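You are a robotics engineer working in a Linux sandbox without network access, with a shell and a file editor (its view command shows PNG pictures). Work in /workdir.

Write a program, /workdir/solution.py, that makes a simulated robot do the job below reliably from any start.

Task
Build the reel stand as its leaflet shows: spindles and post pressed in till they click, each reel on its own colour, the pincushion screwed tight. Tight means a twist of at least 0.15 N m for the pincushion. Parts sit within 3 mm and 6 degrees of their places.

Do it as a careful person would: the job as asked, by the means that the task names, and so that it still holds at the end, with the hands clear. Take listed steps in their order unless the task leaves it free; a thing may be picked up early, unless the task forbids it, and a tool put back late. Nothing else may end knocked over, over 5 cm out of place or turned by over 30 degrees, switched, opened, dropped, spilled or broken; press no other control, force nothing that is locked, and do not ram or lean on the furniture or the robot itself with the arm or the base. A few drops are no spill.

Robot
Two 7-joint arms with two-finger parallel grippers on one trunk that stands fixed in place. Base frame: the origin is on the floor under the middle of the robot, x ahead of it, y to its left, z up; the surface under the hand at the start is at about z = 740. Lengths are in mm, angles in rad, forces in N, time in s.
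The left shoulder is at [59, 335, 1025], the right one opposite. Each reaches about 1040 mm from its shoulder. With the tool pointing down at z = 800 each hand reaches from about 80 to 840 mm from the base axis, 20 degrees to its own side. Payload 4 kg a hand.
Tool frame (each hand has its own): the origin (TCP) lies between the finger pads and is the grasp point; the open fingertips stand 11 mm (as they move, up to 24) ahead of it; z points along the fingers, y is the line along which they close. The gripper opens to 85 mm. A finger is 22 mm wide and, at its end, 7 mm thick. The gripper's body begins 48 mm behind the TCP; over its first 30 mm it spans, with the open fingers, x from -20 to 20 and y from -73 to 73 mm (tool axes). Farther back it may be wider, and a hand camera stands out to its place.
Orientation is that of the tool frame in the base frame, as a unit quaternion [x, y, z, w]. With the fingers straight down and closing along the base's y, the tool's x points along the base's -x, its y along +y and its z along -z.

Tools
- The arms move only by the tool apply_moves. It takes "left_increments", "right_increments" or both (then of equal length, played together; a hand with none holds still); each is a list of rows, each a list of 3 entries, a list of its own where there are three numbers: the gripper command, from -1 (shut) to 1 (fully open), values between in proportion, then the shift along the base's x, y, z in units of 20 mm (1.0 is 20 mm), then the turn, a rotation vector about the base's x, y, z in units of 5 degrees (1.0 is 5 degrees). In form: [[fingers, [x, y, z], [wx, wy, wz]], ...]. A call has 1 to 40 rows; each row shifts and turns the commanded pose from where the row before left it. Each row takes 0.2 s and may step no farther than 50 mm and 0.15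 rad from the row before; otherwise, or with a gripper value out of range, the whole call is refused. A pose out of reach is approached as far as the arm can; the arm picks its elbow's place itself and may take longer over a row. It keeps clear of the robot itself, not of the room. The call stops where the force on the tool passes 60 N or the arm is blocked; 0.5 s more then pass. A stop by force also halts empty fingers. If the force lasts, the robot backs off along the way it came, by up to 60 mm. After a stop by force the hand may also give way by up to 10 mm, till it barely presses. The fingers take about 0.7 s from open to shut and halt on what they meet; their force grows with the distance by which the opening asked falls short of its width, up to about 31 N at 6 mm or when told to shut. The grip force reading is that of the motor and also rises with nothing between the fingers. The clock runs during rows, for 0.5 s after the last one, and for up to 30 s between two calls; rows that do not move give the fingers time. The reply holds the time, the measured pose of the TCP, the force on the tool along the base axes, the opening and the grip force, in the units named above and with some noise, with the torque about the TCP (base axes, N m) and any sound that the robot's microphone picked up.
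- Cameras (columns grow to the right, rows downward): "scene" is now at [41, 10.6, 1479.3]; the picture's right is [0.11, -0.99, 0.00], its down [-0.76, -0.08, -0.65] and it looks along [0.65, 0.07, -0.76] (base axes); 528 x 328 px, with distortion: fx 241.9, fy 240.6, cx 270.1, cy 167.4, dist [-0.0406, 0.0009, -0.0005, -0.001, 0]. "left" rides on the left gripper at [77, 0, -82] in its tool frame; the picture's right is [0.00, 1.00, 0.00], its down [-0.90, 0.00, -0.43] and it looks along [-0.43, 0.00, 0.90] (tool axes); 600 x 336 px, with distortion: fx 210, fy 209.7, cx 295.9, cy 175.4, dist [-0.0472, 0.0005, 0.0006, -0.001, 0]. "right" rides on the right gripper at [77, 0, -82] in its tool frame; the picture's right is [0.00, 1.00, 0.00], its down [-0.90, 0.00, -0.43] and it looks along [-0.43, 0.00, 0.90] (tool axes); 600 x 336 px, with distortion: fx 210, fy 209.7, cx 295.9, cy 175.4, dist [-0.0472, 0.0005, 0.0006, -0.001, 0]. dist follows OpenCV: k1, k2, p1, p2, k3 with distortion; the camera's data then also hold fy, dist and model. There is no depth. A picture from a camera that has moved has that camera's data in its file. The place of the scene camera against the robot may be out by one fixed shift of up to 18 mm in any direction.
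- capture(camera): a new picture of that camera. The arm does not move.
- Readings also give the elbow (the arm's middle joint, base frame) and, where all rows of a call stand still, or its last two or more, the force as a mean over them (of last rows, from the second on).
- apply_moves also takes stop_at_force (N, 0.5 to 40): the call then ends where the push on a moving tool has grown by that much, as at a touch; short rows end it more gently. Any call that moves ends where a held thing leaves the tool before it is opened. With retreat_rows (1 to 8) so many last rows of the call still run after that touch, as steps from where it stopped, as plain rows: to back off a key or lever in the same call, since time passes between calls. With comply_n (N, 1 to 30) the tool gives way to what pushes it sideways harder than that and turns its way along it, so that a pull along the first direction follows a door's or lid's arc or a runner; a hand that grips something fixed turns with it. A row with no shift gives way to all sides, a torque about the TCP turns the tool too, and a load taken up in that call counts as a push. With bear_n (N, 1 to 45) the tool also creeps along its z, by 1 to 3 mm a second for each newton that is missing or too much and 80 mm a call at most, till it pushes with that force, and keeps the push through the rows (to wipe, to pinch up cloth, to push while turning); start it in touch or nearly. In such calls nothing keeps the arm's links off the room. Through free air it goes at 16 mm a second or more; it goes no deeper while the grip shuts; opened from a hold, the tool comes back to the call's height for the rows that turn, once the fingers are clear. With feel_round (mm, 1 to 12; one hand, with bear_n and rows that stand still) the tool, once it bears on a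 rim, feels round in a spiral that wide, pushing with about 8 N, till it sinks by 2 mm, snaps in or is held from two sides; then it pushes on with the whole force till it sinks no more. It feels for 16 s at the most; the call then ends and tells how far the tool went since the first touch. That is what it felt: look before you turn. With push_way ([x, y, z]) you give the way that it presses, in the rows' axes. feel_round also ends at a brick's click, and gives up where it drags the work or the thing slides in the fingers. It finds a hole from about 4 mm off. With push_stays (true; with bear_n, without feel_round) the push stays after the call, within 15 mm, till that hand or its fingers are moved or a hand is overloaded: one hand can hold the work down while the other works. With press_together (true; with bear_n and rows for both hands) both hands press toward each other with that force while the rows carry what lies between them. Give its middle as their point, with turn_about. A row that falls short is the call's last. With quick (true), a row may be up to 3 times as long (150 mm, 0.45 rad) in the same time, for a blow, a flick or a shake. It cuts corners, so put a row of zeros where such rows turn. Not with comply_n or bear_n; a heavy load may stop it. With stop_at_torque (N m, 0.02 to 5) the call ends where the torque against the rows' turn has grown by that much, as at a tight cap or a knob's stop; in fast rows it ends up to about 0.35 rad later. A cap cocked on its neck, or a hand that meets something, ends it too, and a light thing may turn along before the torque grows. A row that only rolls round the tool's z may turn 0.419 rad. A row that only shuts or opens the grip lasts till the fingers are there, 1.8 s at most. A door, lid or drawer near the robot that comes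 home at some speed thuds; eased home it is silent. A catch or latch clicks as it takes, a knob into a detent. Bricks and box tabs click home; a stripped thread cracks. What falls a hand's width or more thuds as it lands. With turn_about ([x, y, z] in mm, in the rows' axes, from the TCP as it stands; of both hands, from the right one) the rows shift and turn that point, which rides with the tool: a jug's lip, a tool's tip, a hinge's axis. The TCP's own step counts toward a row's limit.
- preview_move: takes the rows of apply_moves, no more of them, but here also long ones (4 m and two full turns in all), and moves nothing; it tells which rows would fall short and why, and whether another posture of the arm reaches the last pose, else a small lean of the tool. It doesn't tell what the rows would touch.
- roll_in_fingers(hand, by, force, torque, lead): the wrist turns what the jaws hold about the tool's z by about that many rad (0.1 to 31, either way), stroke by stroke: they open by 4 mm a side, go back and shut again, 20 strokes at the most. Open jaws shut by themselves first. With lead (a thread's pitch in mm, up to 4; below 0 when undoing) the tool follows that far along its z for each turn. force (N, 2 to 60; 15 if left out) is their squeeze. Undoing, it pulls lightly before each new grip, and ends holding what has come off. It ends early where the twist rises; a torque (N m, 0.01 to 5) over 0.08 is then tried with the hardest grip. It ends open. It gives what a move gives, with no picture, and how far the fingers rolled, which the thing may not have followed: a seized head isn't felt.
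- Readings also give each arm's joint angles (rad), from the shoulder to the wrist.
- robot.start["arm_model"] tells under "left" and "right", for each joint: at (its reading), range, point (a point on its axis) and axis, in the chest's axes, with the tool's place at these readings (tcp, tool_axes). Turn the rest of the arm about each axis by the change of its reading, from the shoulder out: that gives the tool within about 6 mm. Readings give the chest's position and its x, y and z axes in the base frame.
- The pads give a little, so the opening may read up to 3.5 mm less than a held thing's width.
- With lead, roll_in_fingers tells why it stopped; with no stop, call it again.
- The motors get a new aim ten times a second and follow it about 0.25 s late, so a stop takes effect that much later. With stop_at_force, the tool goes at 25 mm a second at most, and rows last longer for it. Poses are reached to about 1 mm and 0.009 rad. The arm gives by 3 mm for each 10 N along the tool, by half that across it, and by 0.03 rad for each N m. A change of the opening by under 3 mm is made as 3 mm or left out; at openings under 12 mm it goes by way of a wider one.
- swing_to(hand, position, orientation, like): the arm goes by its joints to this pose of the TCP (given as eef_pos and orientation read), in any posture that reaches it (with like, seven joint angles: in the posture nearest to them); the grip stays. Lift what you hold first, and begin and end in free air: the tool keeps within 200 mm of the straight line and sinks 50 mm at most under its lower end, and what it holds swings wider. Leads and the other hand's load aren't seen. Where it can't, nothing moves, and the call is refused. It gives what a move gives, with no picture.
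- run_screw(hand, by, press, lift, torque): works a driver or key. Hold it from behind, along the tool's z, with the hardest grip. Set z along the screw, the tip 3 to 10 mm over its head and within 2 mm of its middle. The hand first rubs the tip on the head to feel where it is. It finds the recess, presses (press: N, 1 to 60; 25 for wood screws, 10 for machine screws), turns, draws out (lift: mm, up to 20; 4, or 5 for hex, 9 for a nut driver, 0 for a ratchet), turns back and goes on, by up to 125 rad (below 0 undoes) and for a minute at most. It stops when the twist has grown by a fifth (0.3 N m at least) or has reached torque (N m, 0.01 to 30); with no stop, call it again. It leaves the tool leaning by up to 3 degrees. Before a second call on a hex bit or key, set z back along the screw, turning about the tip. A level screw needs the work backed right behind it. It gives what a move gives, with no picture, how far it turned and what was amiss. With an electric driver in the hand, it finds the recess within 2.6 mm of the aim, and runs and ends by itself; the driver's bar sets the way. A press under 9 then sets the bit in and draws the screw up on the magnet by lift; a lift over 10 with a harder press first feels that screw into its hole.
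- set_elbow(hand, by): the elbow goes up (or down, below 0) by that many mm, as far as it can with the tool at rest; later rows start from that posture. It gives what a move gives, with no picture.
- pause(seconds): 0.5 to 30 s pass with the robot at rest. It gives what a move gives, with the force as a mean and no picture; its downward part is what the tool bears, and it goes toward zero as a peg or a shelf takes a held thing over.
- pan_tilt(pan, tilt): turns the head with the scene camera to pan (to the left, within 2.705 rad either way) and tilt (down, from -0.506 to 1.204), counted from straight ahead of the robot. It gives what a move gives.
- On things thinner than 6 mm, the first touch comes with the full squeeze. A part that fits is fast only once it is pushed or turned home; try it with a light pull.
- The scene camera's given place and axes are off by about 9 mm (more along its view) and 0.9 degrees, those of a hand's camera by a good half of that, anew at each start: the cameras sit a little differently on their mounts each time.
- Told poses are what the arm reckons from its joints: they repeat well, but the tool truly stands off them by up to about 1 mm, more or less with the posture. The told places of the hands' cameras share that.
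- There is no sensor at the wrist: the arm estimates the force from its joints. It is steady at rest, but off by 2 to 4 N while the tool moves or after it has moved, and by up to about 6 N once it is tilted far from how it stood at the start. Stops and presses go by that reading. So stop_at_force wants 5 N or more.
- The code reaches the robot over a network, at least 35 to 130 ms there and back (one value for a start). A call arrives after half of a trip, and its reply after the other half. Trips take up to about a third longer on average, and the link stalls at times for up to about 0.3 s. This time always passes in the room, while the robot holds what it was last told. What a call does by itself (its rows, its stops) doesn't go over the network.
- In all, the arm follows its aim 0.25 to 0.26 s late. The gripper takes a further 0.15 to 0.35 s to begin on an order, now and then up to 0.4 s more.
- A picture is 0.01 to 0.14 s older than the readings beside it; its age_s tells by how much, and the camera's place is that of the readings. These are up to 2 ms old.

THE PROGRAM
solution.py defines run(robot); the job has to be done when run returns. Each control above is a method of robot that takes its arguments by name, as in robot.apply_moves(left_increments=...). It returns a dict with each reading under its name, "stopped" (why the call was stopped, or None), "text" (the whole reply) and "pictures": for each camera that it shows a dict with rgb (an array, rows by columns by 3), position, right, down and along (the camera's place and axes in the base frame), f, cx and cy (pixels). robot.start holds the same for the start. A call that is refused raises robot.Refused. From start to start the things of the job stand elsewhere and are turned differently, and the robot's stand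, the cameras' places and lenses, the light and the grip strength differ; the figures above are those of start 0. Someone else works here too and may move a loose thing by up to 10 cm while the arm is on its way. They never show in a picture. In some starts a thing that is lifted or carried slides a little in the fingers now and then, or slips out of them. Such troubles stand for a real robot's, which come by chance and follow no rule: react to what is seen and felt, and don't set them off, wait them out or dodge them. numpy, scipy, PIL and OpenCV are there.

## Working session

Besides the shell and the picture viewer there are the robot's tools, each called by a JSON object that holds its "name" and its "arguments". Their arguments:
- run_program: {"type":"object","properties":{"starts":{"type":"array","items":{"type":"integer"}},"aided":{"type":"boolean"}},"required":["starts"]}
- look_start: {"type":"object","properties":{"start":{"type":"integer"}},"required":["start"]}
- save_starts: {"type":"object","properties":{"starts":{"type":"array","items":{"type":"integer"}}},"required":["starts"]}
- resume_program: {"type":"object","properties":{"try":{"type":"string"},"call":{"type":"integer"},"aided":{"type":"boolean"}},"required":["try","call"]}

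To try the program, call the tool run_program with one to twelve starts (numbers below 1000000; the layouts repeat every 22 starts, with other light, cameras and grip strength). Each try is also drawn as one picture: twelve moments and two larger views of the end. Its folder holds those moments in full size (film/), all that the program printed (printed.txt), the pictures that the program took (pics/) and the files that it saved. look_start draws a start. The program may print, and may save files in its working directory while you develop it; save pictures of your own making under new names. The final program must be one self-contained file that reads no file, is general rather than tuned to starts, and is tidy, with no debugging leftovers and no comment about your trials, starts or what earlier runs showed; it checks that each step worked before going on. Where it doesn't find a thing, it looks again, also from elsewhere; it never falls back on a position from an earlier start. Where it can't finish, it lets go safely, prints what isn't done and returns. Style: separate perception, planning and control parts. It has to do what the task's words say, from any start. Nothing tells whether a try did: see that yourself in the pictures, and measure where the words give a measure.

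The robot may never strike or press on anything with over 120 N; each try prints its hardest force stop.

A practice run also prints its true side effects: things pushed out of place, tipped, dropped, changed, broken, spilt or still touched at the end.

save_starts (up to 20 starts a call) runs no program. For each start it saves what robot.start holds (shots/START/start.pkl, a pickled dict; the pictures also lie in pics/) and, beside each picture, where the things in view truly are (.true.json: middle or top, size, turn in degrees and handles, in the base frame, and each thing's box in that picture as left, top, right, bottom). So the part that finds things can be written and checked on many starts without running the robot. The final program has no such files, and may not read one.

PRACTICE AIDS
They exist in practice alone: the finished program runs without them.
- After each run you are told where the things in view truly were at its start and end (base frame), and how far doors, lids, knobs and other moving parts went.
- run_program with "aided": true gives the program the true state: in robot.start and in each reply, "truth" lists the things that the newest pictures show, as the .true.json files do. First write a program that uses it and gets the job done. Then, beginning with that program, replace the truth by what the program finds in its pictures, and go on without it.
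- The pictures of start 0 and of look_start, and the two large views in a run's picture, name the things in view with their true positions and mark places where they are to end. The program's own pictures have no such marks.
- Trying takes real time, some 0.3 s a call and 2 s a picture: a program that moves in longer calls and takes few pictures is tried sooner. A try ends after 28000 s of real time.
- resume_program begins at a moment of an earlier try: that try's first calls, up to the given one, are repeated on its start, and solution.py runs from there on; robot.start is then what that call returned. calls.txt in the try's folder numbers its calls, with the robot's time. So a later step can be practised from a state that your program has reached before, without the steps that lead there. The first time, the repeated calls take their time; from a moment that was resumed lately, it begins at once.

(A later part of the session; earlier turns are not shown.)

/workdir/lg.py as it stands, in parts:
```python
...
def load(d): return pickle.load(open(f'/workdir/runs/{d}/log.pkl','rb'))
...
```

```bash
cd /workdir && cat src/a_model.py src/e_plan.py
```

```text
"""Builds the reel stand: spindles, reels, post, bobbin disc, bobbins, pincushion.

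Lengths are in mm and angles in degrees unless a name says otherwise. The file has four parts:
the shapes of things and hands, perception, planning and control.
"""
from collections import Counter
from contextlib import suppress
from copy import copy
from dataclasses import dataclass, field, replace
from functools import cache, cached_property, partial
from itertools import product
from operator import itemgetter

import cv2
import numpy as np
from scipy import ndimage
from scipy.optimize import least_squares, linear_sum_assignment
from scipy.spatial.transform import Rotation

# ======================================================================================
# Shapes
# ======================================================================================

UP = np.array([0.0, 0.0, 1.0])
TABLE_Z = 740.0
BASE_TOP = 22.0
TENON_TOP = 37.0
HOLE_FLOOR = 8.5
HOLE_CIRCLE = 78.0
PIN_CIRCLE = 38.0
RACK_TOP = 26.0
RACK_FLOOR = 6.0
RACK_PITCH = 40.0
SPINDLE_LENGTH = 75.0
REEL_HEIGHT = 46.0
FLANGE = 4.0
POST_SHOULDER = 95.0
POST_NECK = 115.0
POST_HEIGHT = 129.0
DISC_PLATE = 8.0
DISC_HEIGHT = 23.5
BOBBIN_HEIGHT = 11.5
CUSHION_RIM = 25.0
CUSHION_HEIGHT = 41.0
CUSHION_SEAT = 118.3
THREAD_LENGTH = 7.5
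THREAD_LEAD = 1.25


def heading(angle):
    """Level unit vector(s) at that angle from the x axis."""
    angle = np.radians(angle)
    return np.stack([np.cos(angle), np.sin(angle), np.zeros_like(angle)], -1)


def turn(angle):
    return Rotation.from_euler("z", angle, degrees=True)


def tipping(axis):
    """The shortest turn that brings the vertical onto an axis."""
    normal = np.cross(UP, axis)
    sine = np.linalg.norm(normal)
    return Rotation.from_rotvec(normal / (sine + 1e-12) * np.arctan2(sine, axis[2]))


def wrap(angle, period=360.0):
    return (angle + period / 2) % period - period / 2


@dataclass(frozen=True)
class Pose:
    pos: np.ndarray
    rot: Rotation = field(default_factory=Rotation.identity)

    def __call__(self, points):
        return np.asarray(points, float) @ self.rot.as_matrix().T + self.pos

    def __mul__(self, other):
        return Pose(self(other.pos), self.rot * other.rot)

    def inv(self):
        return Pose(-self.rot.inv().apply(self.pos), self.rot.inv())

    def shifted(self, by):
        return Pose(self.pos + by, self.rot)

    def turned(self, rot, about):
        return Pose(about + rot.apply(self.pos - about), rot * self.rot)

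    @property
    def yaw(self):
        x_axis = self.rot.apply([1, 0, 0])
        return np.degrees(np.arctan2(x_axis[1], x_axis[0]))

    @property
    def tilt(self):
        return np.degrees(np.arccos(np.clip(self.rot.apply(UP)[2], -1, 1)))


def upright(pos, yaw=0.0):
    return Pose(np.array(pos, float), turn(yaw))


@dataclass(frozen=True)
class Solid:
    """An upright cylinder (one half width) or box (two) in a thing's own frame."""
    half: tuple
    low: float
    high: float
    at: tuple = (0.0, 0.0)

    def distance(self, points):
        flat = np.abs(points[..., :2] - self.at)
        if len(self.half) == 1:
            flat = np.linalg.norm(flat, axis=-1, keepdims=True)
        height = np.maximum(self.low - points[..., 2:], points[..., 2:] - self.high)
        out = np.concatenate([flat - self.half, height], -1)
        return np.linalg.norm(np.maximum(out, 0), axis=-1) + np.minimum(out.max(-1), 0)

    def cuts(self, points, eye):
        """Which lines of sight from the points to an eye pass through the solid."""
        middle = np.array([*self.at, (self.low + self.high) / 2])
        half = np.array([self.half[0], self.half[-1], (self.high - self.low) / 2]) - 0.15
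        start, sight = points - middle, eye - points + 1e-9
        ends = np.stack([(-half - start) / sight, (half - start) / sight])
        enter = np.maximum(ends.min(0).max(-1), 1.5 / np.linalg.norm(sight, axis=-1))
        leave = np.minimum(ends.max(0).min(-1), 1)
        if len(self.half) == 2:
            return enter < leave
        start, sight = start[:, :2], sight[:, :2]
        closest = np.clip(-(start * sight).sum(1) / (sight * sight).sum(1), enter, leave)
        return (enter < leave) & (np.linalg.norm(start + closest[:, None] * sight, axis=1) < half[0])


PINS = PIN_CIRCLE * heading(np.arange(4) * 90.0)
HOLES = HOLE_CIRCLE * heading(np.arange(6) * 60.0)
SOLIDS = {
    "base": [Solid((105,), 0, BASE_TOP), Solid((8, 8), BASE_TOP, TENON_TOP)],
    "rack": [Solid((122, 20), 0, RACK_TOP)],
    "spindle": [Solid((4,), 1, SPINDLE_LENGTH - 4), Solid((0.5,), 0, SPINDLE_LENGTH)],
    "reel": [Solid((18,), 0, FLANGE), Solid((16.5,), FLANGE, REEL_HEIGHT - FLANGE),
             Solid((18,), REEL_HEIGHT - FLANGE, REEL_HEIGHT)],
    "post": [Solid((14, 14), 0, POST_SHOULDER), Solid((8, 8), POST_SHOULDER, POST_NECK - 1.5),
             Solid((3.8,), POST_NECK - 1.5, POST_HEIGHT)],
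    "disc": [Solid((52,), 0, DISC_PLATE), Solid((14, 14), DISC_PLATE, DISC_HEIGHT)]
            + [Solid((2.5,), DISC_PLATE, DISC_HEIGHT, tuple(pin[:2])) for pin in PINS],
    "bobbin": [Solid((10.5,), 0, BOBBIN_HEIGHT)],
    "cushion": [Solid((22,), 0, CUSHION_RIM), Solid((18,), CUSHION_RIM, 34),
                Solid((12,), 34, CUSHION_HEIGHT)],
}


@dataclass(eq=False)
class Thing:
    """A part; the origin of its pose is the middle of its foot. A reel knows its ring's number."""
    kind: str
    pose: Pose
    ring: int = -1

    def distance(self, points):
        local = self.pose.inv()(points)
        return np.min([solid.distance(local) for solid in SOLIDS[self.kind]], 0)

    def hides(self, points, eye):
        inverse = self.pose.inv()
        points, eye = inverse(points), inverse(eye)
        return np.any([solid.cuts(points, eye) for solid in SOLIDS[self.kind]], 0)

    @property
    def height(self):
        return max(solid.high for solid in SOLIDS[self.kind])

    @property
    def radius(self):
        return np.linalg.norm(SOLIDS[self.kind][0].half)

    @property
    def lies(self):
        return self.pose.tilt > 45

    @property
    def middle(self):
        return self.pose(self.height / 2 * UP)

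    @property
    def top(self):
        return self.middle + self.radius * UP if self.lies else self.pose(self.height * UP)

    @property
    def end_for_end(self):
        """Its pose with foot and top swapped."""
        return self.pose * Pose(self.height * UP, Rotation.from_quat([1, 0, 0, 0]))


def lying(kind, place, yaw):
    """A thing on its side, with its middle over a place and its top toward yaw."""
    thing = Thing(kind, Pose(place, turn(yaw) * Rotation.from_euler("y", 90, degrees=True)))
    thing.pose = thing.pose.shifted(place - thing.middle + SOLIDS[kind][0].half[0] * UP)
    return thing


PAD_MIDDLE = np.array([0.0, 0.0, 5.5])
CAMERA_PLACE = np.array([77.0, 0.0, -82.0])
CAMERA_AXIS = np.array([-0.43, 0.0, 0.9])


def finger_advance(opening):
    """How far the fingers stand ahead of their fully open place."""
    return min(13.3, np.sqrt(57.15 ** 2 - (opening / 2 - 4.9) ** 2) - 43.05)


def fingertips(opening):
    """The two corners of the pads' front edge, seen along the line on which they close."""
    return np.array([[x, 0, 11 + finger_advance(opening)] for x in (-11, 11)])


def block(front, back, steps):
    """Points filling a block between two faces (half width in x, least y, most y, z)."""
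    u, v, w = np.meshgrid(np.linspace(-1, 1, steps[0]), np.linspace(0, 1, steps[1]),
                          np.linspace(0, 1, steps[2]))
    half, y0, y1, z = (np.outer(1 - w.ravel(), front) + np.outer(w.ravel(), back)).T
    return np.stack([u.ravel() * half, y0 + v.ravel() * (y1 - y0), z], -1)


def finger_blocks(opening):
    """The links of both fingers as clouds of points in the tool frame."""
    y, z = opening / 2, finger_advance(opening)
    links = [block((11, y, y + 7.5, z + 11), (11, y, y + 7.5, z - 27), (5, 2, 7)),
             block((8, y + 7, y + 13, z + 1), (8, y + 7, y + 15, z - 22), (3, 2, 4)),
             block((14, y + 1, y + 16, z - 26), (14, y + 1, y + 32, z - 42), (4, 4, 3)),
             block((20, y + 1, y + 14, z - 30), (20, 7, 22, -80), (5, 3, 7)),
             block((14, y + 14, y + 32, z - 36), (14, 48, 72, -85), (4, 3, 6))]
    return [link * [1, side, 1] for link in links for side in (1, -1)]


@cache
def hand_points(opening):
    """Fingers, palm, wrist and camera as one cloud of points in the tool frame."""
    palm = block((20, -40, 40, -50), (38, -45, 45, -90), (5, 7, 4))
    wrist = block((42, -42, 42, -90), (50, -50, 50, -320), (5, 5, 10))
    camera = block((18, -25, 25, -72), (18, -25, 25, -110), (3, 4, 3)) + [80, 0, 0]
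    return np.vstack(finger_blocks(opening) + [palm, wrist, camera])


# ======================================================================================
# Planning
# ======================================================================================

PITCHES = (15, 20, 25, 30, 35, 40, 45)


class Trouble(Exception):
    """A step can't be planned, or didn't go as planned."""


@dataclass(eq=False)
class Slot:
    """A place on the stand for a kind of thing, given relative to the part in another slot."""
    kind: str
    carrier: "Slot"
    offset: np.ndarray
    ring: int = -1
    part: Thing = None
    home: bool = False

    @property
    def seat(self):
        return upright(self.carrier.part.pose(self.offset), self.carrier.part.pose.yaw)


def list_slots(base):
    """The places on the stand in the leaflet's order; within a step, the farthest first."""
    def far_first(points):
        return np.argsort(-base.pose(points)[:, 0])

    ground = Slot("base", None, np.zeros(3), part=base)
    spindles = [Slot("spindle", ground, HOLES[k] + HOLE_FLOOR * UP, k) for k in far_first(HOLES)]
    reels = [Slot("reel", slot, (BASE_TOP - HOLE_FLOOR) * UP, slot.ring) for slot in spindles]
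    post = Slot("post", ground, BASE_TOP * UP)
    disc = Slot("disc", post, POST_SHOULDER * UP)
    bobbins = [Slot("bobbin", disc, PINS[k] + DISC_PLATE * UP) for k in far_first(PINS)]
    return spindles + reels + [post, disc] + bobbins + [Slot("cushion", post, CUSHION_SEAT * UP)]


def choose(loose, slot, attempt):
    """The thing to take for a slot: the nearest that fits, and another one at each new attempt."""
    fitting = [thing for thing in loose if thing.kind == slot.kind and not thing.lies
               and (slot.kind != "reel" or thing.ring == slot.ring)]
    if not fitting:
        raise Trouble(f"no {slot.kind} stands in sight")
    return sorted(fitting, key=lambda thing: thing.pose.pos[0])[attempt % len(fitting)]


@dataclass(frozen=True)
class Grip:
    """How a kind of thing is taken: width, room for each finger and the best lean of the hand.

    The thing's axis crosses the pads at depth along the tool, and their lowest corner stays
    at one of the heights above the thing's foot.
    """
    width: float
    room: float
    pitch: float
    depth: float
    heights: tuple

    @property
    def opening(self):
        return self.width + 2 * self.room


GRIPS = {
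    "spindle": Grip(8, 9, 25, 5.5, (26,)),
    "reel": Grip(36, 6, 22, 7, (12, 28)),
    "post": Grip(28, 9, 20, 5.5, (56,)),
    "disc": Grip(28, 5, 20, 22, (DISC_PLATE + 2,)),
    "bobbin": Grip(21, 5, 15, 22, (2,)),
    "cushion": Grip(44, 5, 20, 16, (5,)),
}


def hand_turn(yaw, pitch):
    """The hand leaning by pitch toward yaw, with its camera on the upper side."""
    return turn(yaw) * Rotation.from_euler("y", -pitch, degrees=True) * Rotation.from_quat([1, 0, 0, 0])


def nominal_hold(kind, pitch, height):
    """The pose in the tool frame of a thing that is gripped as planned."""
    rot = hand_turn(0, pitch)
    crossing = rot.apply([0, 0, GRIPS[kind].depth])
    corner = rot.apply([-11, 0, 24])
    return Pose(np.array([-crossing[0], 0, height - corner[2]]), rot).inv()


def centred_hold(tool, pose, pads):
    """The pose in the tool frame of a thing once the fingers have shut on it, pads mm up its axis."""
    local = tool.inv() * pose
    axis = local.rot.apply(UP)
    rot = hand_turn(0, np.degrees(np.arctan2(axis[0], -axis[2]))).inv()
    return Pose(local(pads * UP) * [1, 0, 1] - rot.apply(pads * UP), rot)


@dataclass(frozen=True)
class Reach:
    """What an arm can reach, by the distance of its wrist from its shoulder."""
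    shoulder: np.ndarray
    span: float
    hand: float

    def margin(self, tool):
        away = np.linalg.norm(tool([0, 0, -self.hand]) - self.shoulder)
        return min(self.span - 15 - away, away - 255)

    def bearing(self, place):
        return np.degrees(np.arctan2(place[1] - self.shoulder[1], place[0] - self.shoulder[0]))

    def aloft(self, rot):
        """The tool's pose at a turn of the hand, with the wrist high up where it can turn freely."""
        return Pose(self.shoulder + [420, 0, 260] + rot.apply([0, 0, self.hand]), rot)


def is_askew(tool):
    """Whether the hand leans far, or with its camera on the lower side."""
    camera_rise, _, rise = tool.rot.as_matrix()[2]
    return camera_rise < -0.1 or rise > -0.67


def clearance(tool, opening, things, table):
    """The least gap between the hand and the things or the cards."""
    points = tool(hand_points(opening))
    near = [thing for thing in things if np.linalg.norm(thing.pose.pos[:2] - tool.pos[:2]) < 400]
    return min([table.gap_to_cards(points).min()] + [thing.distance(points).min() for thing in near])


def awkwardness(reach, tools, opening, things, table, lift):
    """A cost for poses of the tool that grows near the end of the arm's reach and near things.

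    The hand has to reach lift mm higher too.
    """
    margin = min(reach.margin(tool.shifted(up * UP)) for tool in tools for up in (0, lift))
    if margin <= 0:
        return np.inf
    gap = min(clearance(tool, opening, things, table) for tool in tools)
    return (max(0, 30 - margin) / 20) ** 2 + (max(0, 7 - gap) / 1.5) ** 2


def best_stance(reach, kind, pose, hold, things, table, lift, sweep=0):
    """The cost and yaw of the best way to stand over a thing at pose, holding it as hold.

    The hand has to turn by sweep either way from there.
    """
    bearing = reach.bearing(pose.pos)
    if kind in SYMMETRY:
        offsets = wrap(pose.yaw - bearing + np.arange(4) * 90.0)
    else:
        offsets = np.arange(-100, 101, 10.0)
    best = np.inf, bearing
    for offset in sorted(offsets[abs(offsets) < 105], key=abs):
        cost = (offset / 45) ** 2
        if cost >= best[0]:
            break
        tools = [upright(pose.pos, bearing + offset + way) * hold.inv() for way in {-sweep, sweep}]
        cost += awkwardness(reach, tools, GRIPS[kind].opening, things, table, lift)
        if cost < best[0]:
            best = cost, bearing + offset
    return best


@dataclass(frozen=True)
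class Transfer:
    """Which arm takes a thing, how it holds it, and the thing's yaw to the hand when taken."""
    cost: float
    side: str
    hold: Pose
    yaw: float


def plan_transfer(reaches, thing, seat, things, table, sweep):
    """The best way to bring a thing to its seat with one lean of the hand, or None."""
    grip, others = GRIPS[thing.kind], [other for other in things if other is not thing]
    plans = []
    for (side, reach), pitch, height in product(reaches.items(), PITCHES, grip.heights):
        hold = nominal_hold(thing.kind, pitch, height)
        take, yaw = best_stance(reach, thing.kind, thing.pose, hold, others, table, 140)
        if np.isfinite(take):
            put, _ = best_stance(reach, thing.kind, seat, hold, others, table, 90, sweep)
            across = max(0, -thing.pose.pos[1] * np.sign(reach.shoulder[1])) / 60
            cost = take + put + across + ((pitch - grip.pitch) / 8) ** 2 + 2 * (height > grip.heights[0])
            plans.append(Transfer(cost, side, hold, yaw))
    return min((plan for plan in plans if np.isfinite(plan.cost)), key=lambda p: p.cost, default=None)


def screwing_stance(reach, cushion, things, table, sweep):
    """The hold and middle yaw with which the hand, as upright as it can be, turns the cushion."""
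    others = [other for other in things if other is not cushion]
    stances = []
    for pitch in PITCHES:
        hold = nominal_hold("cushion", pitch, GRIPS["cushion"].heights[0])
        cost, yaw = best_stance(reach, "cushion", cushion.pose, hold, others, table, 60, sweep)
        stances.append((cost + (pitch / 15) ** 2, hold, yaw))
    return min(stances, key=lambda stance: stance[0])[1:]


def pressing_pose(reach, top):
    """The tool's pose, as upright as the arm reaches, with its shut fingertips on a point."""
    for pitch in range(0, 31, 5):
        rot = hand_turn(reach.bearing(top), pitch)
        tool = Pose(top + rot.apply([pitch / 8, 0, -24]), rot)
        if reach.margin(tool.shifted(20 * UP)) > 0:
            break
    return tool


def safe_height(start, goal, hang, things):
    """The tool's height at which all that hangs from it passes over the things on the way."""
    way = np.linspace(start[:2], goal[:2], 12)
    tops = [thing.top[2] for thing in things
            if np.linalg.norm(way - thing.pose.pos[:2], axis=1).min() < thing.radius + 110]
    return max(tops + [TABLE_Z + 20]) + 16 + hang


def viewpoint(target, yaw, pitch, distance):
    """The tool's pose at which its camera looks at a target from that far."""
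    rot = hand_turn(yaw, pitch)
    return Pose(target - rot.apply(CAMERA_PLACE + distance * CAMERA_AXIS + [15, 0, 0]), rot)
```

```bash
cd /workdir && cat src/d_parts.py
```

```text
# ======================================================================================
# Perception: the parts
# ======================================================================================

RACK_HOLES = np.outer(np.arange(6) - 2.5, [RACK_PITCH, 0, 0])
RACK_RIM = corners(1, RACK_TOP) * [122, 20, 1]
OUTLINES = {
    "base": [circle(21.3, BASE_TOP, "vivid", hole, 24) for hole in HOLES]
            + [circle(105, BASE_TOP, "dull", count=90)],
    "rack": [line(RACK_RIM[k - 1], RACK_RIM[k], "blue", 8 if k % 2 else 30) for k in range(4)],
    "spindle": [circle(2.1, SPINDLE_LENGTH, "green", count=16)],
    "reel": [circle(18, REEL_HEIGHT), circle(5, REEL_HEIGHT, "dark", count=24)],
    "post": square(14, POST_SHOULDER) + square(8, POST_NECK - 1.5, count=5) + square(14, 0)
            + uprights(14, 0, POST_SHOULDER) + uprights(8, POST_SHOULDER, POST_NECK, 3)
            + [circle(3, POST_HEIGHT, count=12)],
    "disc": [circle(52, DISC_PLATE, count=48)] + square(8.5, DISC_HEIGHT, "dark", 5)
            + [circle(1.7, DISC_HEIGHT, "green", pin, 10) for pin in PINS],
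    "bobbin": [circle(10.5, BOBBIN_HEIGHT), circle(3.2, BOBBIN_HEIGHT, "dark", count=18)],
    "cushion": [Dome(22.3, 17, CUSHION_RIM, "pink")],
}
FOOT_OUTLINES = {
    "spindle": [circle(4, 2, "brass", count=32)],
    "reel": [circle(18, 0, "wood")],
    "bobbin": [circle(10.5, 0, "light")],
}
LYING_OUTLINES = {
    "spindle": flanks(4.2, 0, SPINDLE_LENGTH, "brass") + flanks(4, 0, SPINDLE_LENGTH, "green", 37)
               + [line((-4, 2, 2), (-4, -2, 2), "green", 10), line((-4, -2, 73), (-4, 2, 73), "green", 10)],
    "reel": flanks(16.5, FLANGE, REEL_HEIGHT - FLANGE)
            + [circle(18, z, count=24) for z in (0, FLANGE, REEL_HEIGHT - FLANGE, REEL_HEIGHT)],
    "post": OUTLINES["post"],
    "cushion": OUTLINES["cushion"] + flanks(22, 0, CUSHION_RIM) + [circle(22, z) for z in (0, 20)],
}
SYMMETRY = {"base": 60, "rack": 180, "post": 90, "disc": 90}
SURE = 0.45  # the share of an outline that has to be met


def lightness(rgb):
    return rgb.mean(-1)


def blueness(rgb):
    return rgb[..., 2].copy()


def greyness(rgb):
    return rgb.min(-1) / (rgb.max(-1) + 0.05)


def pinkness(rgb):
    return np.minimum(rgb[..., 0] - rgb[..., 1], 2 * (rgb[..., 2] - rgb[..., 1]))


def yellowness(rgb):
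    return rgb[..., 1] - rgb[..., 2]


def dyedness(rgb):
    """How far a colour is from that of wood, whatever the light on it."""
    return np.linalg.norm(rgb / (rgb.sum(-1, keepdims=True) + 0.05) - WOOD / WOOD.sum(), axis=-1).astype(np.float32)


def nearest_views(views, point, count, things=()):
    """The views that show a point from closest by."""
    good = [view for view in views if view.shows(point + around(5, 5), things).mean() > 0.7]
    return sorted(good, key=lambda view: np.linalg.norm(view.camera.pos - point))[:count]


def settle(views, thing, reach, things=(), swing=0):
    """Fits a thing at rest to the views, up to reach mm and swing degrees from its pose.

    Gives the pose and the share of the outline that was met.
    """
    edges, pose = (LYING_OUTLINES if thing.lies else OUTLINES)[thing.kind], thing.pose
    others, turns = [other for other in things if other is not thing], thing.lies or thing.kind in SYMMETRY
    shifts, best = around(reach, 1.0 if reach < 7 or thing.kind == "spindle" else 1.5), -np.inf
    for angle in np.arange(-swing, swing + 1, 5.0) if turns else [0.0]:
        tried = thing.pose.turned(turn(angle), thing.middle)
        scores = edge_scores(views, edges, tried, shifts, others, thing.kind)
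        if scores.max() > best:
            best, pose = scores.max(), tried.shifted(shifts[scores.argmax()])
    ways = play((3, 3, 0), (0, 0, 4 * turns))
    return fit(views, edges, pose, ways, 2.5, others, thing.kind, pose(thing.height / 2 * UP))


def settle_fallen(views, thing, things):
    """The same for a fallen thing, in views from several sides; a long one may be propped up at one end."""
    others = [other for other in things if other is not thing]
    flat, propped = settle(views, thing, 12, others, 10), []
    for lean in np.radians([-32, -20, 20, 32]) if thing.kind in ("spindle", "post") else ():
        pose = flat[0] * Pose(np.zeros(3), Rotation.from_rotvec([0, lean, 0]))
        level = TABLE_Z + SOLIDS[thing.kind][0].half[0] + thing.height / 2 * abs(np.sin(lean))
        middle = np.r_[flat[0](thing.height / 2 * UP)[:2], level]
        pose, _ = settle(views, Thing(thing.kind, pose.shifted(middle - pose(thing.height / 2 * UP))), 12, others, 10)
        ways = np.vstack([play((3, 3, 4), (0, 0, 4)), play(swing=(0, 6, 0), axes=pose.rot)])
        propped.append(fit(views, LYING_OUTLINES[thing.kind], pose, ways, 3, others, thing.kind, middle))
    print("fallen", round(flat[1], 2), [(round(p.tilt), round(m, 2)) for p, m in propped])  # DEBUG
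    clear = [(pose, met) for pose, met in propped if met > flat[1] + 0.12 and abs(pose.tilt - 90) > 12]
    return max([flat] + clear, key=itemgetter(1))


def spot_standing(views, kind, floor):
    """Places at a height above the table that look like a standing thing of that kind.

    Gives each as a thing, a score, and how far off its place and turn may be.
    """
    chart = Chart(2.0)

    def stands_out(height, *rings):
        return chart.standing_out(views, floor + height, *rings)

    if kind == "reel":
        score = np.minimum(stands_out(REEL_HEIGHT, lightness, (7, 16), (0, 3.5), 0.3),
                           2 * stands_out(REEL_HEIGHT, blueness, (8, 16), (20, 26), 0.1))
    elif kind == "bobbin":
        score = np.minimum(stands_out(BOBBIN_HEIGHT, greyness, (4, 9), (14, 20), 0.3),
                           stands_out(BOBBIN_HEIGHT, lightness, (5, 9), (0, 2), 0.15))
    elif kind == "disc":
        score = stands_out(DISC_HEIGHT, lightness, (20, 48), (0, 7), 0.1)
        if not floor:
            score = np.minimum(score, stands_out(DISC_PLATE, vividness, (57, 66), (20, 48), 0.25))
    elif kind == "cushion":
        score = stands_out(CUSHION_RIM + 3, pinkness, (0, 20), (25, 32), 0.7)
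    elif kind == "post":
        sides = np.mean([stands_out(z, blueness, (22, 30), (0, 10), 0.1) for z in (20, 50, 80)], 0)
        score = np.minimum(sides + 0.25, stands_out(POST_HEIGHT - 4, greyness, (0, 3), (7, 13), 0.2))
    else:
        return []
    return [(Thing(kind, upright(place + floor * UP)), score, 4, 45)
            for place, score in chart.peaks(score, 0.4, 1.6 * Thing(kind, upright(UP)).radius)]


def spot_lying(views, kind, floor):
    """The same for a thing that lies on its side."""
    chart = Chart(2.0)
    stands_out = partial(chart.standing_out, views, floor + SOLIDS[kind][0].half[0])
    if kind == "reel":
        score = stands_out(dyedness, (0, 14), (23, 29), 0.12)
        return [(lying(kind, place + floor * UP, 0), s, 4, 90) for place, s in chart.peaks(score, 0.4, 30)]
    if kind == "cushion":
        score = stands_out(pinkness, (0, 12), (24, 30), 0.7)
        return [(lying(kind, place - 10 * heading(yaw) + floor * UP, yaw), s, 6, 20)
                for place, s in chart.peaks(score, 0.4, 40) for yaw in range(0, 360, 45)]
    if kind not in LYING_OUTLINES:
        return []
    rings = (yellowness, (0, 2), (6, 10), 0.25, 34) if kind == "spindle" else (blueness, (0, 11), (17, 22), 0.22, 34)
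    yaws = np.arange(0, 180, 7.5)
    scores = np.array([stands_out(*rings, yaw) for yaw in yaws])
    found = []
    for place, score in chart.peaks(scores.max(0), 0.4, 40):
        yaw = yaws[scores[:, abs(chart.xs - place[0]).argmin(), abs(chart.ys - place[1]).argmin()].argmax()]
        ways = [(yaw, 0)] if kind == "spindle" else [(yaw, 17), (yaw + 180, 17)]
        found += [(lying(kind, place + neck * heading(way) + floor * UP, way), score, 6, 5) for way, neck in ways]
    return found


def find_things(views, kind, count, table, known, thorough):
    """Up to count things of a kind, clear of the known ones.

    They stand on the table. Where too few plainly do, a thorough search goes on to things that
    have fallen over or landed on the base or the disc.
    """
    floors = [None] + [thing for thing in known if thing.kind in ("base", "disc")]
    found = {}
    for floor, spot in product(floors, (spot_standing, spot_lying)):
        height = floor.pose(SOLIDS[floor.kind][0].high * UP)[2] - TABLE_Z if floor else 0
        for thing, score, reach, swing in spot(views, kind, height):
            inset = floor.radius - np.hypot(*(thing.middle - floor.middle)[:2]) if floor \
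                else table.inset(thing.middle) + (0 if thing.lies else 25)
            if inset > 0 and not any(overlap(thing, other) for other in known if other is not floor):
                thing.pose, met = settle(nearest_views(views, thing.top, 3, known), thing, reach, known, swing)
                if DBG is not None: DBG.append((thing, score, met))  # DEBUG
                if met > SURE:
                    found[thing] = met * score * (1 if inset > 17 else 0.5)
        if not thorough or sum(worth > 0.6 for worth in found.values()) >= count:
            break
    things = []
    for thing in sorted(found, key=found.get, reverse=True):
        if not any(overlap(thing, other) for other in things):
            things.append(thing)
    return things[:count]


DBG = None  # DEBUG
def overlap(thing, other):
    return other.distance(thing.middle if thing.lies else thing.pose(8 * UP)) < 0.6 * thing.radius


def find_rack(views):
    """The block that holds the spindles, found by its row of holes, or None."""
    chart = Chart(2.0)
    holes = chart.standing_out(views, RACK_TOP, blueness, (8, 16), (0, 4), 0.25)
    pose = chart.pattern(holes, RACK_HOLES, range(-90, 90, 1), 0.45)
    if pose is None:
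        return None
    rack = Thing("rack", pose)
    rack.pose, met = settle(nearest_views(views, rack.top, 3), rack, 4)
    return rack if met > SURE else None


def rack_seats(rack):
    return [upright(foot) for foot in rack.pose(RACK_HOLES + RACK_FLOOR * UP)]


def find_spindles(views, rack, count, table, known, thorough):
    """The spindles in the rack, whose holes don't show black, and any that lie about."""
    def filled(spindle):
        mouth = spindle.pose((RACK_TOP - RACK_FLOOR) * UP)
        return np.median([view.sample(view.project(mouth + around(1.5, 1.5)))[:, 0].mean()
                          for view in nearest_views(views, mouth, 3)] or 0)

    standing = sorted((Thing("spindle", seat) for seat in rack_seats(rack)), key=filled, reverse=True)[:count]
    doubtful = sum(filled(spindle) < 0.34 for spindle in standing)
    fallen = find_things(views, "spindle", doubtful, table, known, True) if doubtful and thorough else []
    return standing[:count - len(fallen)] + fallen


def settle_spindle(view, spindle, reach):
    """The pose of a spindle in the rack, leaning in its hole as its top shows, and the share met."""
    standing = Thing("spindle", upright(spindle.pose.pos))
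    pose, met = settle([view], standing, reach)
    hole = standing.pose(10 * UP)
    return standing.pose.turned(tipping(pose(SPINDLE_LENGTH * UP) - hole), hole), met


def dome_first(views, spindle, carried):
    """The pose of a lying spindle with its domed end as its top.

    The sheen fades sooner at the dome than at the flat foot. In doubt it has toppled the way it
    was carried.
    """
    along = np.arange(SPINDLE_LENGTH - 7, SPINDLE_LENGTH + 6, 0.25)
    strip = plane(np.arange(-3, 3.1, 0.5), along, 0)[..., [2, 0, 1]]

    def fading(view, pose):
        _, green, blue = np.diff(view.sample(view.project(pose(strip))).mean(0), axis=0).T
        outline, sheen = (np.average(along[1:], weights=np.maximum(step, 1e-6) ** 3) for step in (blue, -green))
        return outline - sheen

    pose, other = spindle.pose, spindle.end_for_end
    lead = np.median([fading(view, pose) - fading(view, other) for view in views])
    print("lead", round(lead, 2), round(pose.rot.apply(UP) @ carried / np.linalg.norm(carried), 2))  # DEBUG
    return pose if lead + 0.3 * pose.rot.apply(UP) @ carried / np.linalg.norm(carried) > 0 else other


def shows_dome(view, spindle):
    """Whether a spindle's top, seen from close by, has a dome's small bright spot; the flat foot has none."""
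    spots = spindle.top + around(7, 0.5)[:, None]
    inner, outer = (view.sample(view.project(spots + circle(r, 0, count=12).points))[..., 1] for r in (1, 3.5))
    print("spot", round(float((inner.mean(1) - outer.max(1)).max()), 2))  # DEBUG
    return (inner.mean(1) - outer.max(1)).max() > 0.17


def hue(rgb):
    red, green, blue = rgb
    return np.degrees(np.arctan2(np.sqrt(3) * (green - blue), 2 * red - green - blue))


def seen_hue(views, points, things):
    """The hue of the more vivid half of what the views show at these points."""
    rgb = np.vstack([view.sample(view.project(points))[view.shows(points, things)] for view in views])
    purity = 1 - greyness(rgb)
    return hue(np.median(rgb[purity >= np.median(purity)], 0)) if len(rgb) > 5 else np.nan


def thread_hues(views, base):
    """The hue of the thread that belongs on each ring; from orange to green it is redder than the paint."""
    paint = np.array([seen_hue(views, hole + circle(14, BASE_TOP).points, []) for hole in base(HOLES)])
    return paint - np.interp(paint, (3, 33, 52, 120, 180), (0, 13, 9, 10, 0))


def name_reels(views, reels, hues, things):
    """Gives each reel the number of the ring of its colour; hues maps free rings to their hue."""
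    thread = np.vstack([circle(16.5, z).points for z in (14, 20, 26, 32)])
    own = np.array([seen_hue(views, reel.pose(thread), things) for reel in reels])
    apart = np.nan_to_num(wrap(own[:, None] - np.array(list(hues.values()))), nan=90.0)
    for reel, ring in zip(*linear_sum_assignment(np.log1p((apart / 6) ** 2))):
        reels[reel].ring = list(hues)[ring]


def align_with_tenon(views, base):
    """The base's pose, turned by whole ring steps so that its axes are those of the square tenon."""
    near = nearest_views(views, base(TENON_TOP * UP), 4)
    edges = square(7, TENON_TOP) + square(8, BASE_TOP)
    poses = [base.turned(turn(angle), base.pos) for angle in (0, 60, 120)]
    return max(poses, key=lambda pose: edge_scores(near, edges, pose, around(1), kind="base").max())


@dataclass
class Table:
    """Two opposite corners of the table top, and how far ahead the cards at its back begin."""
    low: np.ndarray
    high: np.ndarray
    back: float

    def inset(self, place):
        """How far a place lies inside the table's edges."""
        return min(*(place[:2] - self.low), *(self.high - place[:2]))

    def gap_to_cards(self, points):
        return self.back + 0.2 * (points[..., 2] - TABLE_Z) - points[..., 0]


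def find_table(views, base):
    chart = Chart(3.0)
    wood = paper = seen = 0
    for view in views:
        rgb, valid = chart.lay(view, 0, view.rgb)
        shares = rgb / (rgb[..., :1] + 1e-3)
        wood = wood + valid * (abs(shares - WOOD / WOOD[0]).max(-1) < 0.1)
        paper = paper + valid * (greyness(rgb) > 0.65)
        seen = seen + valid
    wood, paper = (ndimage.binary_opening(a > 0.5 * seen, np.ones((4, 4))) for a in (wood, paper))
    patches = ndimage.label(ndimage.binary_closing(wood, np.ones((3, 3))))[0]
    near = np.hypot(chart.xs[:, None] - base.pos[0], chart.ys - base.pos[1]) < 200
    rows, columns = np.nonzero(np.isin(patches, np.unique(patches[near & wood])) & wood)
    top = np.stack([chart.xs[rows], chart.ys[columns]], -1)
    cards = paper & (chart.xs[:, None] > base.pos[0] + 90) & (abs(chart.ys - base.pos[1]) < 330)
    back = chart.xs[cards.sum(1) > 15]
    return Table(top.min(0), top.max(0), back.min() if len(back) else np.inf)


def stand_outline(eye, base, mounted):
    """The edges of the base and of the parts on it, in the base's frame."""
    edges = list(OUTLINES["base"])
    for part in mounted:
        local = base.pose.inv() * part.pose
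        for edge in (edge.seen_from(part.pose.inv()(eye)) for edge in OUTLINES[part.kind]):
            edges.append(replace(edge, points=local(edge.points), tangents=local.rot.apply(edge.tangents)))
    return edges


def fit_stand(views, base, mounted, others, turns=(0,), shift=np.zeros(3)):
    """The pose of the base by its own outline and those of the parts on it, and the share met.

    It may have moved by about that shift, and turned by about one of the turns.
    """
    edges, fits = stand_outline(views[0].camera.pos, base, mounted), []
    for angle in turns:
        stand = [replace(part, pose=part.pose.turned(turn(angle), base.pose.pos).shifted(shift))
                 for part in [base] + mounted]
        fits.append(fit(views, edges, stand[0].pose, play((3, 3, 1), (0, 0, 3)), 5, stand + others))
        if fits[-1][1] > 0.7:
            break
    return max(fits, key=lambda found: found[1])


def find_stand(views, base, mounted):
    """The pose of the base after it may have been pushed aside, and the share met."""
    chart = Chart(3.0)
    rim = chart.standing_out(views, BASE_TOP, vividness, (108, 118), (96, 103), 0.2)
    rim[np.hypot(chart.xs[:, None] - base.pose.pos[0], chart.ys - base.pose.pos[1]) > 130] = 0
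    shifts = [np.zeros(3)] + [(place - base.pose.pos) * [1, 1, 0] for place, _ in chart.peaks(rim, 0.2, 12)[:2]]
    turns = sorted(np.arange(-24, 25, 6), key=abs)
    fits = [fit_stand(views, base, mounted, [], turns, shift) for shift in shifts] if views else []
    return max(fits, key=lambda found: found[1], default=(base.pose, 0.0))


def fit_held(view, kind, hold):
    """How a held thing sits in the fingers: its pose in the tool frame and the share met.

    It may have slid down between the pads or swung about the line on which they close; that is
    believed only where it explains the picture clearly better.
    """
    edges = OUTLINES[kind] + FOOT_OUTLINES.get(kind, [])
    pivot, level = view.tool(PAD_MIDDLE), turn(view.tool.yaw)
    ways = play((0.7, 0.5, 0.4), (0.5, 1, 0.3), level)
    refine = partial(fit, [view], edges, ways=ways, reach=2, kind=kind, pivot=pivot)
    slides = np.array([(x, 0, z) for x in np.arange(-4, 4.5) for z in np.arange(-26, 3.0)])
    best = -np.inf
    for swing in np.arange(-14, 15, 2.0):
        swung = (view.tool * hold).turned(Rotation.from_rotvec(level.apply([0, np.radians(swing), 0])), pivot)
        scores = edge_scores([view], edges, swung, level.apply(slides), kind=kind)
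        scores -= 0.05 * np.linalg.norm(slides / [1.2, 1, 7], axis=1) + 0.02 * abs(swing)
        if scores.max() > best:
            best, slid = scores.max(), swung.shifted(level.apply(slides[scores.argmax()]))
    kept, moved = refine(view.tool * hold), refine(slid)
    pose, met = moved if moved[1] > kept[1] + 0.15 else kept
    return view.tool.inv() * pose, met
```

```bash
cd /workdir && python - <<'E'
from lg import *
L=load('040_start145')
for i in range(389,402):
    n,kw,r,w=L[i]
    print(i, kw.get('right_increments')[:1], len(kw.get('right_increments')), r['stopped'], r['right_torque'], r['right_grasp_force'])
print(L[391][2]['text'])
E
cat runs/040_start549/printed.txt
```

```text
389 [[-1.0, [-0.009137719825961692, -0.01653946919604863, -0.3433701194866975], [0.005963965219802314, -0.0054706320316269385, -0.019833504675647543]]] 3 None [0.31, -0.01, -0.05] 36.4
390 [[-1.0, [0.03758684052211834, 0.015381592411853972, 0.06988964153990765], [0.006463525171932462, -0.03462291469429455, 0.019200129803659604]]] 1 None [0.51, -0.15, -0.08] 36.8
391 [[-1.0, [-0.0007758224673676039, -0.0027886504742591356, -0.07125689740375556], [0.0005134153356790049, 0.004355176457916772, 0.0019266843498927592]]] 16 stopped in row 12 (right hand): the force on the tool changed by as much as was asked; the commanded pose now lies on the row's line, as far along as the tool got [0.26, -0.17, -0.11] 36.4
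392 [[-1.0, [0.0, 0.0, -0.15], [0.0, 0.0, 0.0]]] 7 None [0.49, -0.06, -0.07] 36.9
393 [[-1.0, [0.01274840372840913, 0.0033541385198475383, 0.16499999999999773], [-0.029521729993067257, -0.002273189110278421, 0.0043168443745198095]]] 1 None [0.48, -0.04, -0.08] 36.4
394 [[-1.0, [0.0, 0.0, 0.125], [0.0, 0.0, 0.0]]] 2 None [0.47, -0.18, -0.02] 36.7
395 [[-1.0, [0.0, 0.0, -0.25], [0.0, 0.0, 0.0]]] 1 None [0.5, 0.02, 0.02] 36.4
396 [[-1.0, [0.0, -0.04375, -0.0074999999999988635], [0.021551961980377128, 0.0012224365531882922, 1.4970155010638693]]] 4 None [0.58, 0.24, 0.11] 37.0
397 [[-1.0, [0.005000000000001137, 0.010000000000000142, -0.225], [-0.024247849117239435, 0.06848069297004764, -0.021749724775291145]]] 1 None [0.64, 0.25, 0.13] 37.6
398 [[-1.0, [-0.00999999999999659, 0.010000000000000142, -0.225], [-0.08120218512004818, 0.018638446217560563, -0.02028908352095933]]] 1 None [0.57, 0.18, 0.07] 36.9
399 [[-1.0, [0.0, 0.0, 0.125], [0.0, 0.0, 0.0]]] 2 None [0.55, 0.13, 0.04] 36.7
400 [[-1.0, [0.0, 0.0, -0.25], [0.0, 0.0, 0.0]]] 1 None [0.57, 0.17, 0.07] 36.4
401 [[0.2705882352941176, [0.0, 0.0, 0.0], [0.0, 0.0, 0.0]]] 1 None [0.49, 0.19, 0.11] 0.0
t: 596.6
left_eef_pos: [539.5, 441.1, 989.7]
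left_orientation: [0.992, -0.001, 0.129, 0.001]
left_ft_force: [0.2, 1.2, 0.2]
left_torque: [-0.12, -0.01, -0.05]
left_gripper_width: 85.3
left_grasp_force: 0.1
left_joint angles: [-0.253, 0.318, 0.03, 1.698, -0.106, 0.88, 0.339]
left_elbow: [186.1, 368.0, 1424.0]
right_eef_pos: [696.7, 78.8, 918.7]
right_orientation: [0.881, 0.395, 0.236, -0.109]
right_ft_force: [-2.4, -0.8, -3.4]
right_torque: [0.26, -0.17, -0.11]
right_gripper_width: 44.5
right_grasp_force: 36.4
right_joint angles: [0.557, 0.852, 0.129, 1.098, -0.417, 0.737, 0.593]
right_elbow: [332.0, -167.1, 1302.1]
right joints allow a turn about the tool's z of: [4.014, -3.142]
chest position: [0.3, 0.1, 1024.8]
chest axes: [[1.0, 0.0, 0.0], [0.0, 1.0, 0.0], [0.0, 0.0, 1.0]]
head pan, tilt: [0.024, 0.815]
stopped in row 12 (right hand): the force on the tool changed by as much as was asked; the commanded pose now lies on the row's line, as far along as the tool got
Looking again: the reel has left the fingers
  at 187
Looking again: no reel stands in sight
  at 205
Looking again: no reel stands in sight
  at 222
Looking again: no reel stands in sight
  at 238
Looking again: no reel stands in sight
  at 255
Looking again: no reel stands in sight
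  at 271
Looking again: the reel isn't where it was
  at 313
Looking again: no reel stands in sight
  at 330
Looking again: no reel stands in sight
  at 348
Looking again: the reel isn't where it was
  at 367
Looking again: no reel stands in sight
  at 385
Looking again: no reel stands in sight
  at 401
Looking again: the reel isn't where it was
  at 422
Stopped: the reel couldn't be fitted. Not done: 3 x reel, 1 x post, 1 x disc, 4 x bobbin, 1 x cushion
```

```bash
cd /workdir && python lg.py 040_start549 178 190 | cut -c1-170; python lg.py 040_start549 268 316 | cut -c1-170
```

```text
178 t279 l 1  p618.2,190.1,825.2 y-14 F0.9,0.6,-1.9 w48.4   take>seize>move
179 t280 l 1  p620.5,189.8,827.4 y-15 F1.5,-0.7,-2.1 w48.4   take>seize>move
180 t281 l 1  p617.7,189.7,826.1 y-15 F-0.1,-1.6,-1.9 w48.4   take>seize>move
181 t284 l 10 [6.0] p619.5,189.1,778.6 y-14 F-0.8,0.6,-1.8 w48.4   take>seize>feel_to
182 capture left take>seize>confirm>look
183 t284 l 1  p618.5,190.3,777.8 y-15 F-0.3,0.1,-2.8 w48.4   take>seize>move
184 t286 l 1  p618.9,190.7,777.9 y-15 F0.1,-0.2,-2.2 w35.6   take>seize>grip>set_opening
185 t287 l 3  p618.7,190.7,804.4 y-15 F-0.3,-1.8,0.3 w35.6   take>rise>move
186 t288 l 3  p618.5,190.9,884.5 y-15 F-0.2,0.5,-3.0 w28.8   put>insert>start_on_seat>aim>travel>rise>move
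187 t290 l 1  p618.6,190.8,884.3 y-15 F-0.2,0.4,-2.9 w48.0  thud, thud let_go>release>set_opening
188 t291 l 2  p618.2,191.1,940.5 y-15 F0.1,0.2,-2.3 w48.0   look_again>sweep_views>rise>move
189 t293 l 5  p610.4,349.7,985.2 y0 F0.7,-1.3,-2.0 w84.8   look_again>sweep_views>look_from>travel>move
268 capture right look_again>sweep_views>look_from>look
269 t446 r 5  p609.9,-190.7,985.3 y15 F2.3,1.5,-0.5 w85.2   look_again>sweep_views>look_from>travel>move
270 capture right look_again>sweep_views>look_from>look
271 t462 r 4  p579.3,-319.7,984.9 y-0 F2.0,1.7,-1.4 w85.2   look_again>sweep_views>look_from>travel>move
272 capture right look_again>sweep_views>look_from>look
273 t464 r 3  p680.6,-290.7,985.8 y0 F3.9,1.5,-1.4 w85.2   look_again>sweep_views>look_from>travel>move
274 t466 r 1  p680.2,-289.5,983.2 y-0 F1.8,0.1,0.2 w85.2   look_again>sweep_views>look_from>travel>move
275 capture right look_again>sweep_views>look_from>look
276 t468 r 5  p609.4,-129.8,985.7 y15 F2.2,0.6,-0.9 w85.2   look_again>sweep_views>look_from>travel>move
277 capture right look_again>sweep_views>look_from>look
278 t470 r 8  p541.1,-439.0,989.5 y0 F-0.2,1.5,0.3 w85.2   look_again>use>park>travel>move
279 t472 r 1  p539.6,-440.6,990.5 y0 F1.6,1.3,-1.8 w85.2   look_again>use>park>travel>move
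280 t473 l 2  p579.9,379.4,985.8 y-0 F0.0,-0.5,-2.0 w84.8   look_again>sweep_views>look_from>travel>move
281 t474 l 1  p580.1,380.3,984.5 y0 F-0.1,-1.2,-1.2 w84.8   look_again>sweep_views>look_from>travel>move
282 capture left look_again>sweep_views>look_from>look
283 t475 l 3  p680.6,349.4,985.0 y-0 F-1.0,-0.4,-0.7 w84.8   look_again>sweep_views>look_from>travel>move
284 capture left look_again>sweep_views>look_from>look
285 t477 l 5  p609.0,189.5,985.2 y-15 F-0.9,-0.5,-1.5 w84.8   look_again>sweep_views>look_from>travel>move
286 t478 l 1  p610.0,191.5,985.1 y-15 F0.2,0.5,-1.8 w84.8   look_again>sweep_views>look_from>travel>move
287 capture left look_again>sweep_views>look_from>look
288 t498 l 7  p541.4,438.0,989.7 y-0 F0.5,-0.8,-1.2 w84.8   take>use>park>travel>move
289 t499 l 1  p540.4,440.6,990.4 y0 F0.9,0.3,-0.9 w84.8   take>use>park>travel>move
290 t502 r 10  p546.8,-65.1,866.3 y29 F2.6,-0.6,-1.4 w48.4   take>seize>travel>move
291 t503 r 2  p546.4,-63.3,826.1 y29 F1.0,1.3,-1.1 w48.4   take>seize>travel>move
292 capture right take>seize>confirm>look
293 t504 r 1  p544.5,-63.9,825.6 y29 F2.4,1.0,-1.1 w48.4   take>seize>move
294 t507 r 10 [6.0] p546.1,-62.7,779.8 y29 F2.2,0.8,-0.3 w48.4   take>seize>feel_to
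295 t508 r 1  p546.2,-61.8,780.7 y29 F0.3,0.9,-2.4 w48.4   take>seize>feel_to>ease
296 t509 r 2 [6.0] p545.7,-63.8,778.4 y29 F1.2,1.1,0.3 w48.4   take>seize>feel_to
297 capture right take>seize>confirm>look
298 t511 r 1  p545.6,-64.0,778.4 y29 F1.1,0.9,0.4 w35.6   take>seize>grip>set_opening
299 t512 r 3  p546.3,-64.4,804.9 y29 F2.6,2.9,-2.6 w35.6   take>rise>move
300 t514 r 3  p546.1,-63.5,885.5 y29 F0.8,0.1,-0.8 w35.6   put>insert>start_on_seat>aim>travel>rise>move
301 t516 r 4  p702.5,-91.7,890.6 y20 F1.6,-0.3,-1.8 w35.6   put>insert>start_on_seat>aim>travel>move
302 t516 r 1  p702.2,-93.3,891.9 y21 F1.2,1.1,-1.1 w35.6   put>insert>start_on_seat>aim>travel>move
303 capture right put>insert>start_on_seat>aim>look
304 t518 r 3  p702.4,-91.6,871.3 y21 F2.3,1.6,0.0 w35.6   put>insert>start_on_seat>move
305 t522 r 15 [6.0] p702.4,-92.3,849.5 y21 F1.9,0.2,-1.9 w35.6   put>insert>start_on_seat>feel_to
306 t525 r 13 [6.0] p702.5,-92.3,800.6 y21 F1.4,0.7,0.2 w35.6   put>insert>slide_home>feel_down>feel_to
307 t526 r 1  p702.8,-92.4,799.4 y21 F2.0,1.5,-1.2 w48.0   put>release>set_opening
308 t528 r 5  p702.7,-92.3,868.0 y21 F0.8,0.8,-1.2 w48.0   put>rise>move
309 capture right put>sits>look
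310 t532 r 12  p535.1,-506.3,863.8 y-20 F2.8,2.9,-0.1 w48.0   take>seize>travel>move
311 t534 r 2  p534.4,-508.2,826.9 y-20 F2.8,3.2,0.6 w48.0   take>seize>travel>move
312 capture right take>seize>confirm>look
313 t535 r 4  p534.0,-507.9,940.3 y-20 F4.7,-1.1,-0.4 w48.0   look_again>sweep_views>rise>move
314 t537 r 5  p610.1,-350.0,984.8 y-0 F1.2,1.1,-1.1 w85.2   look_again>sweep_views>look_from>travel>move
315 capture right look_again>sweep_views>look_from>look
```

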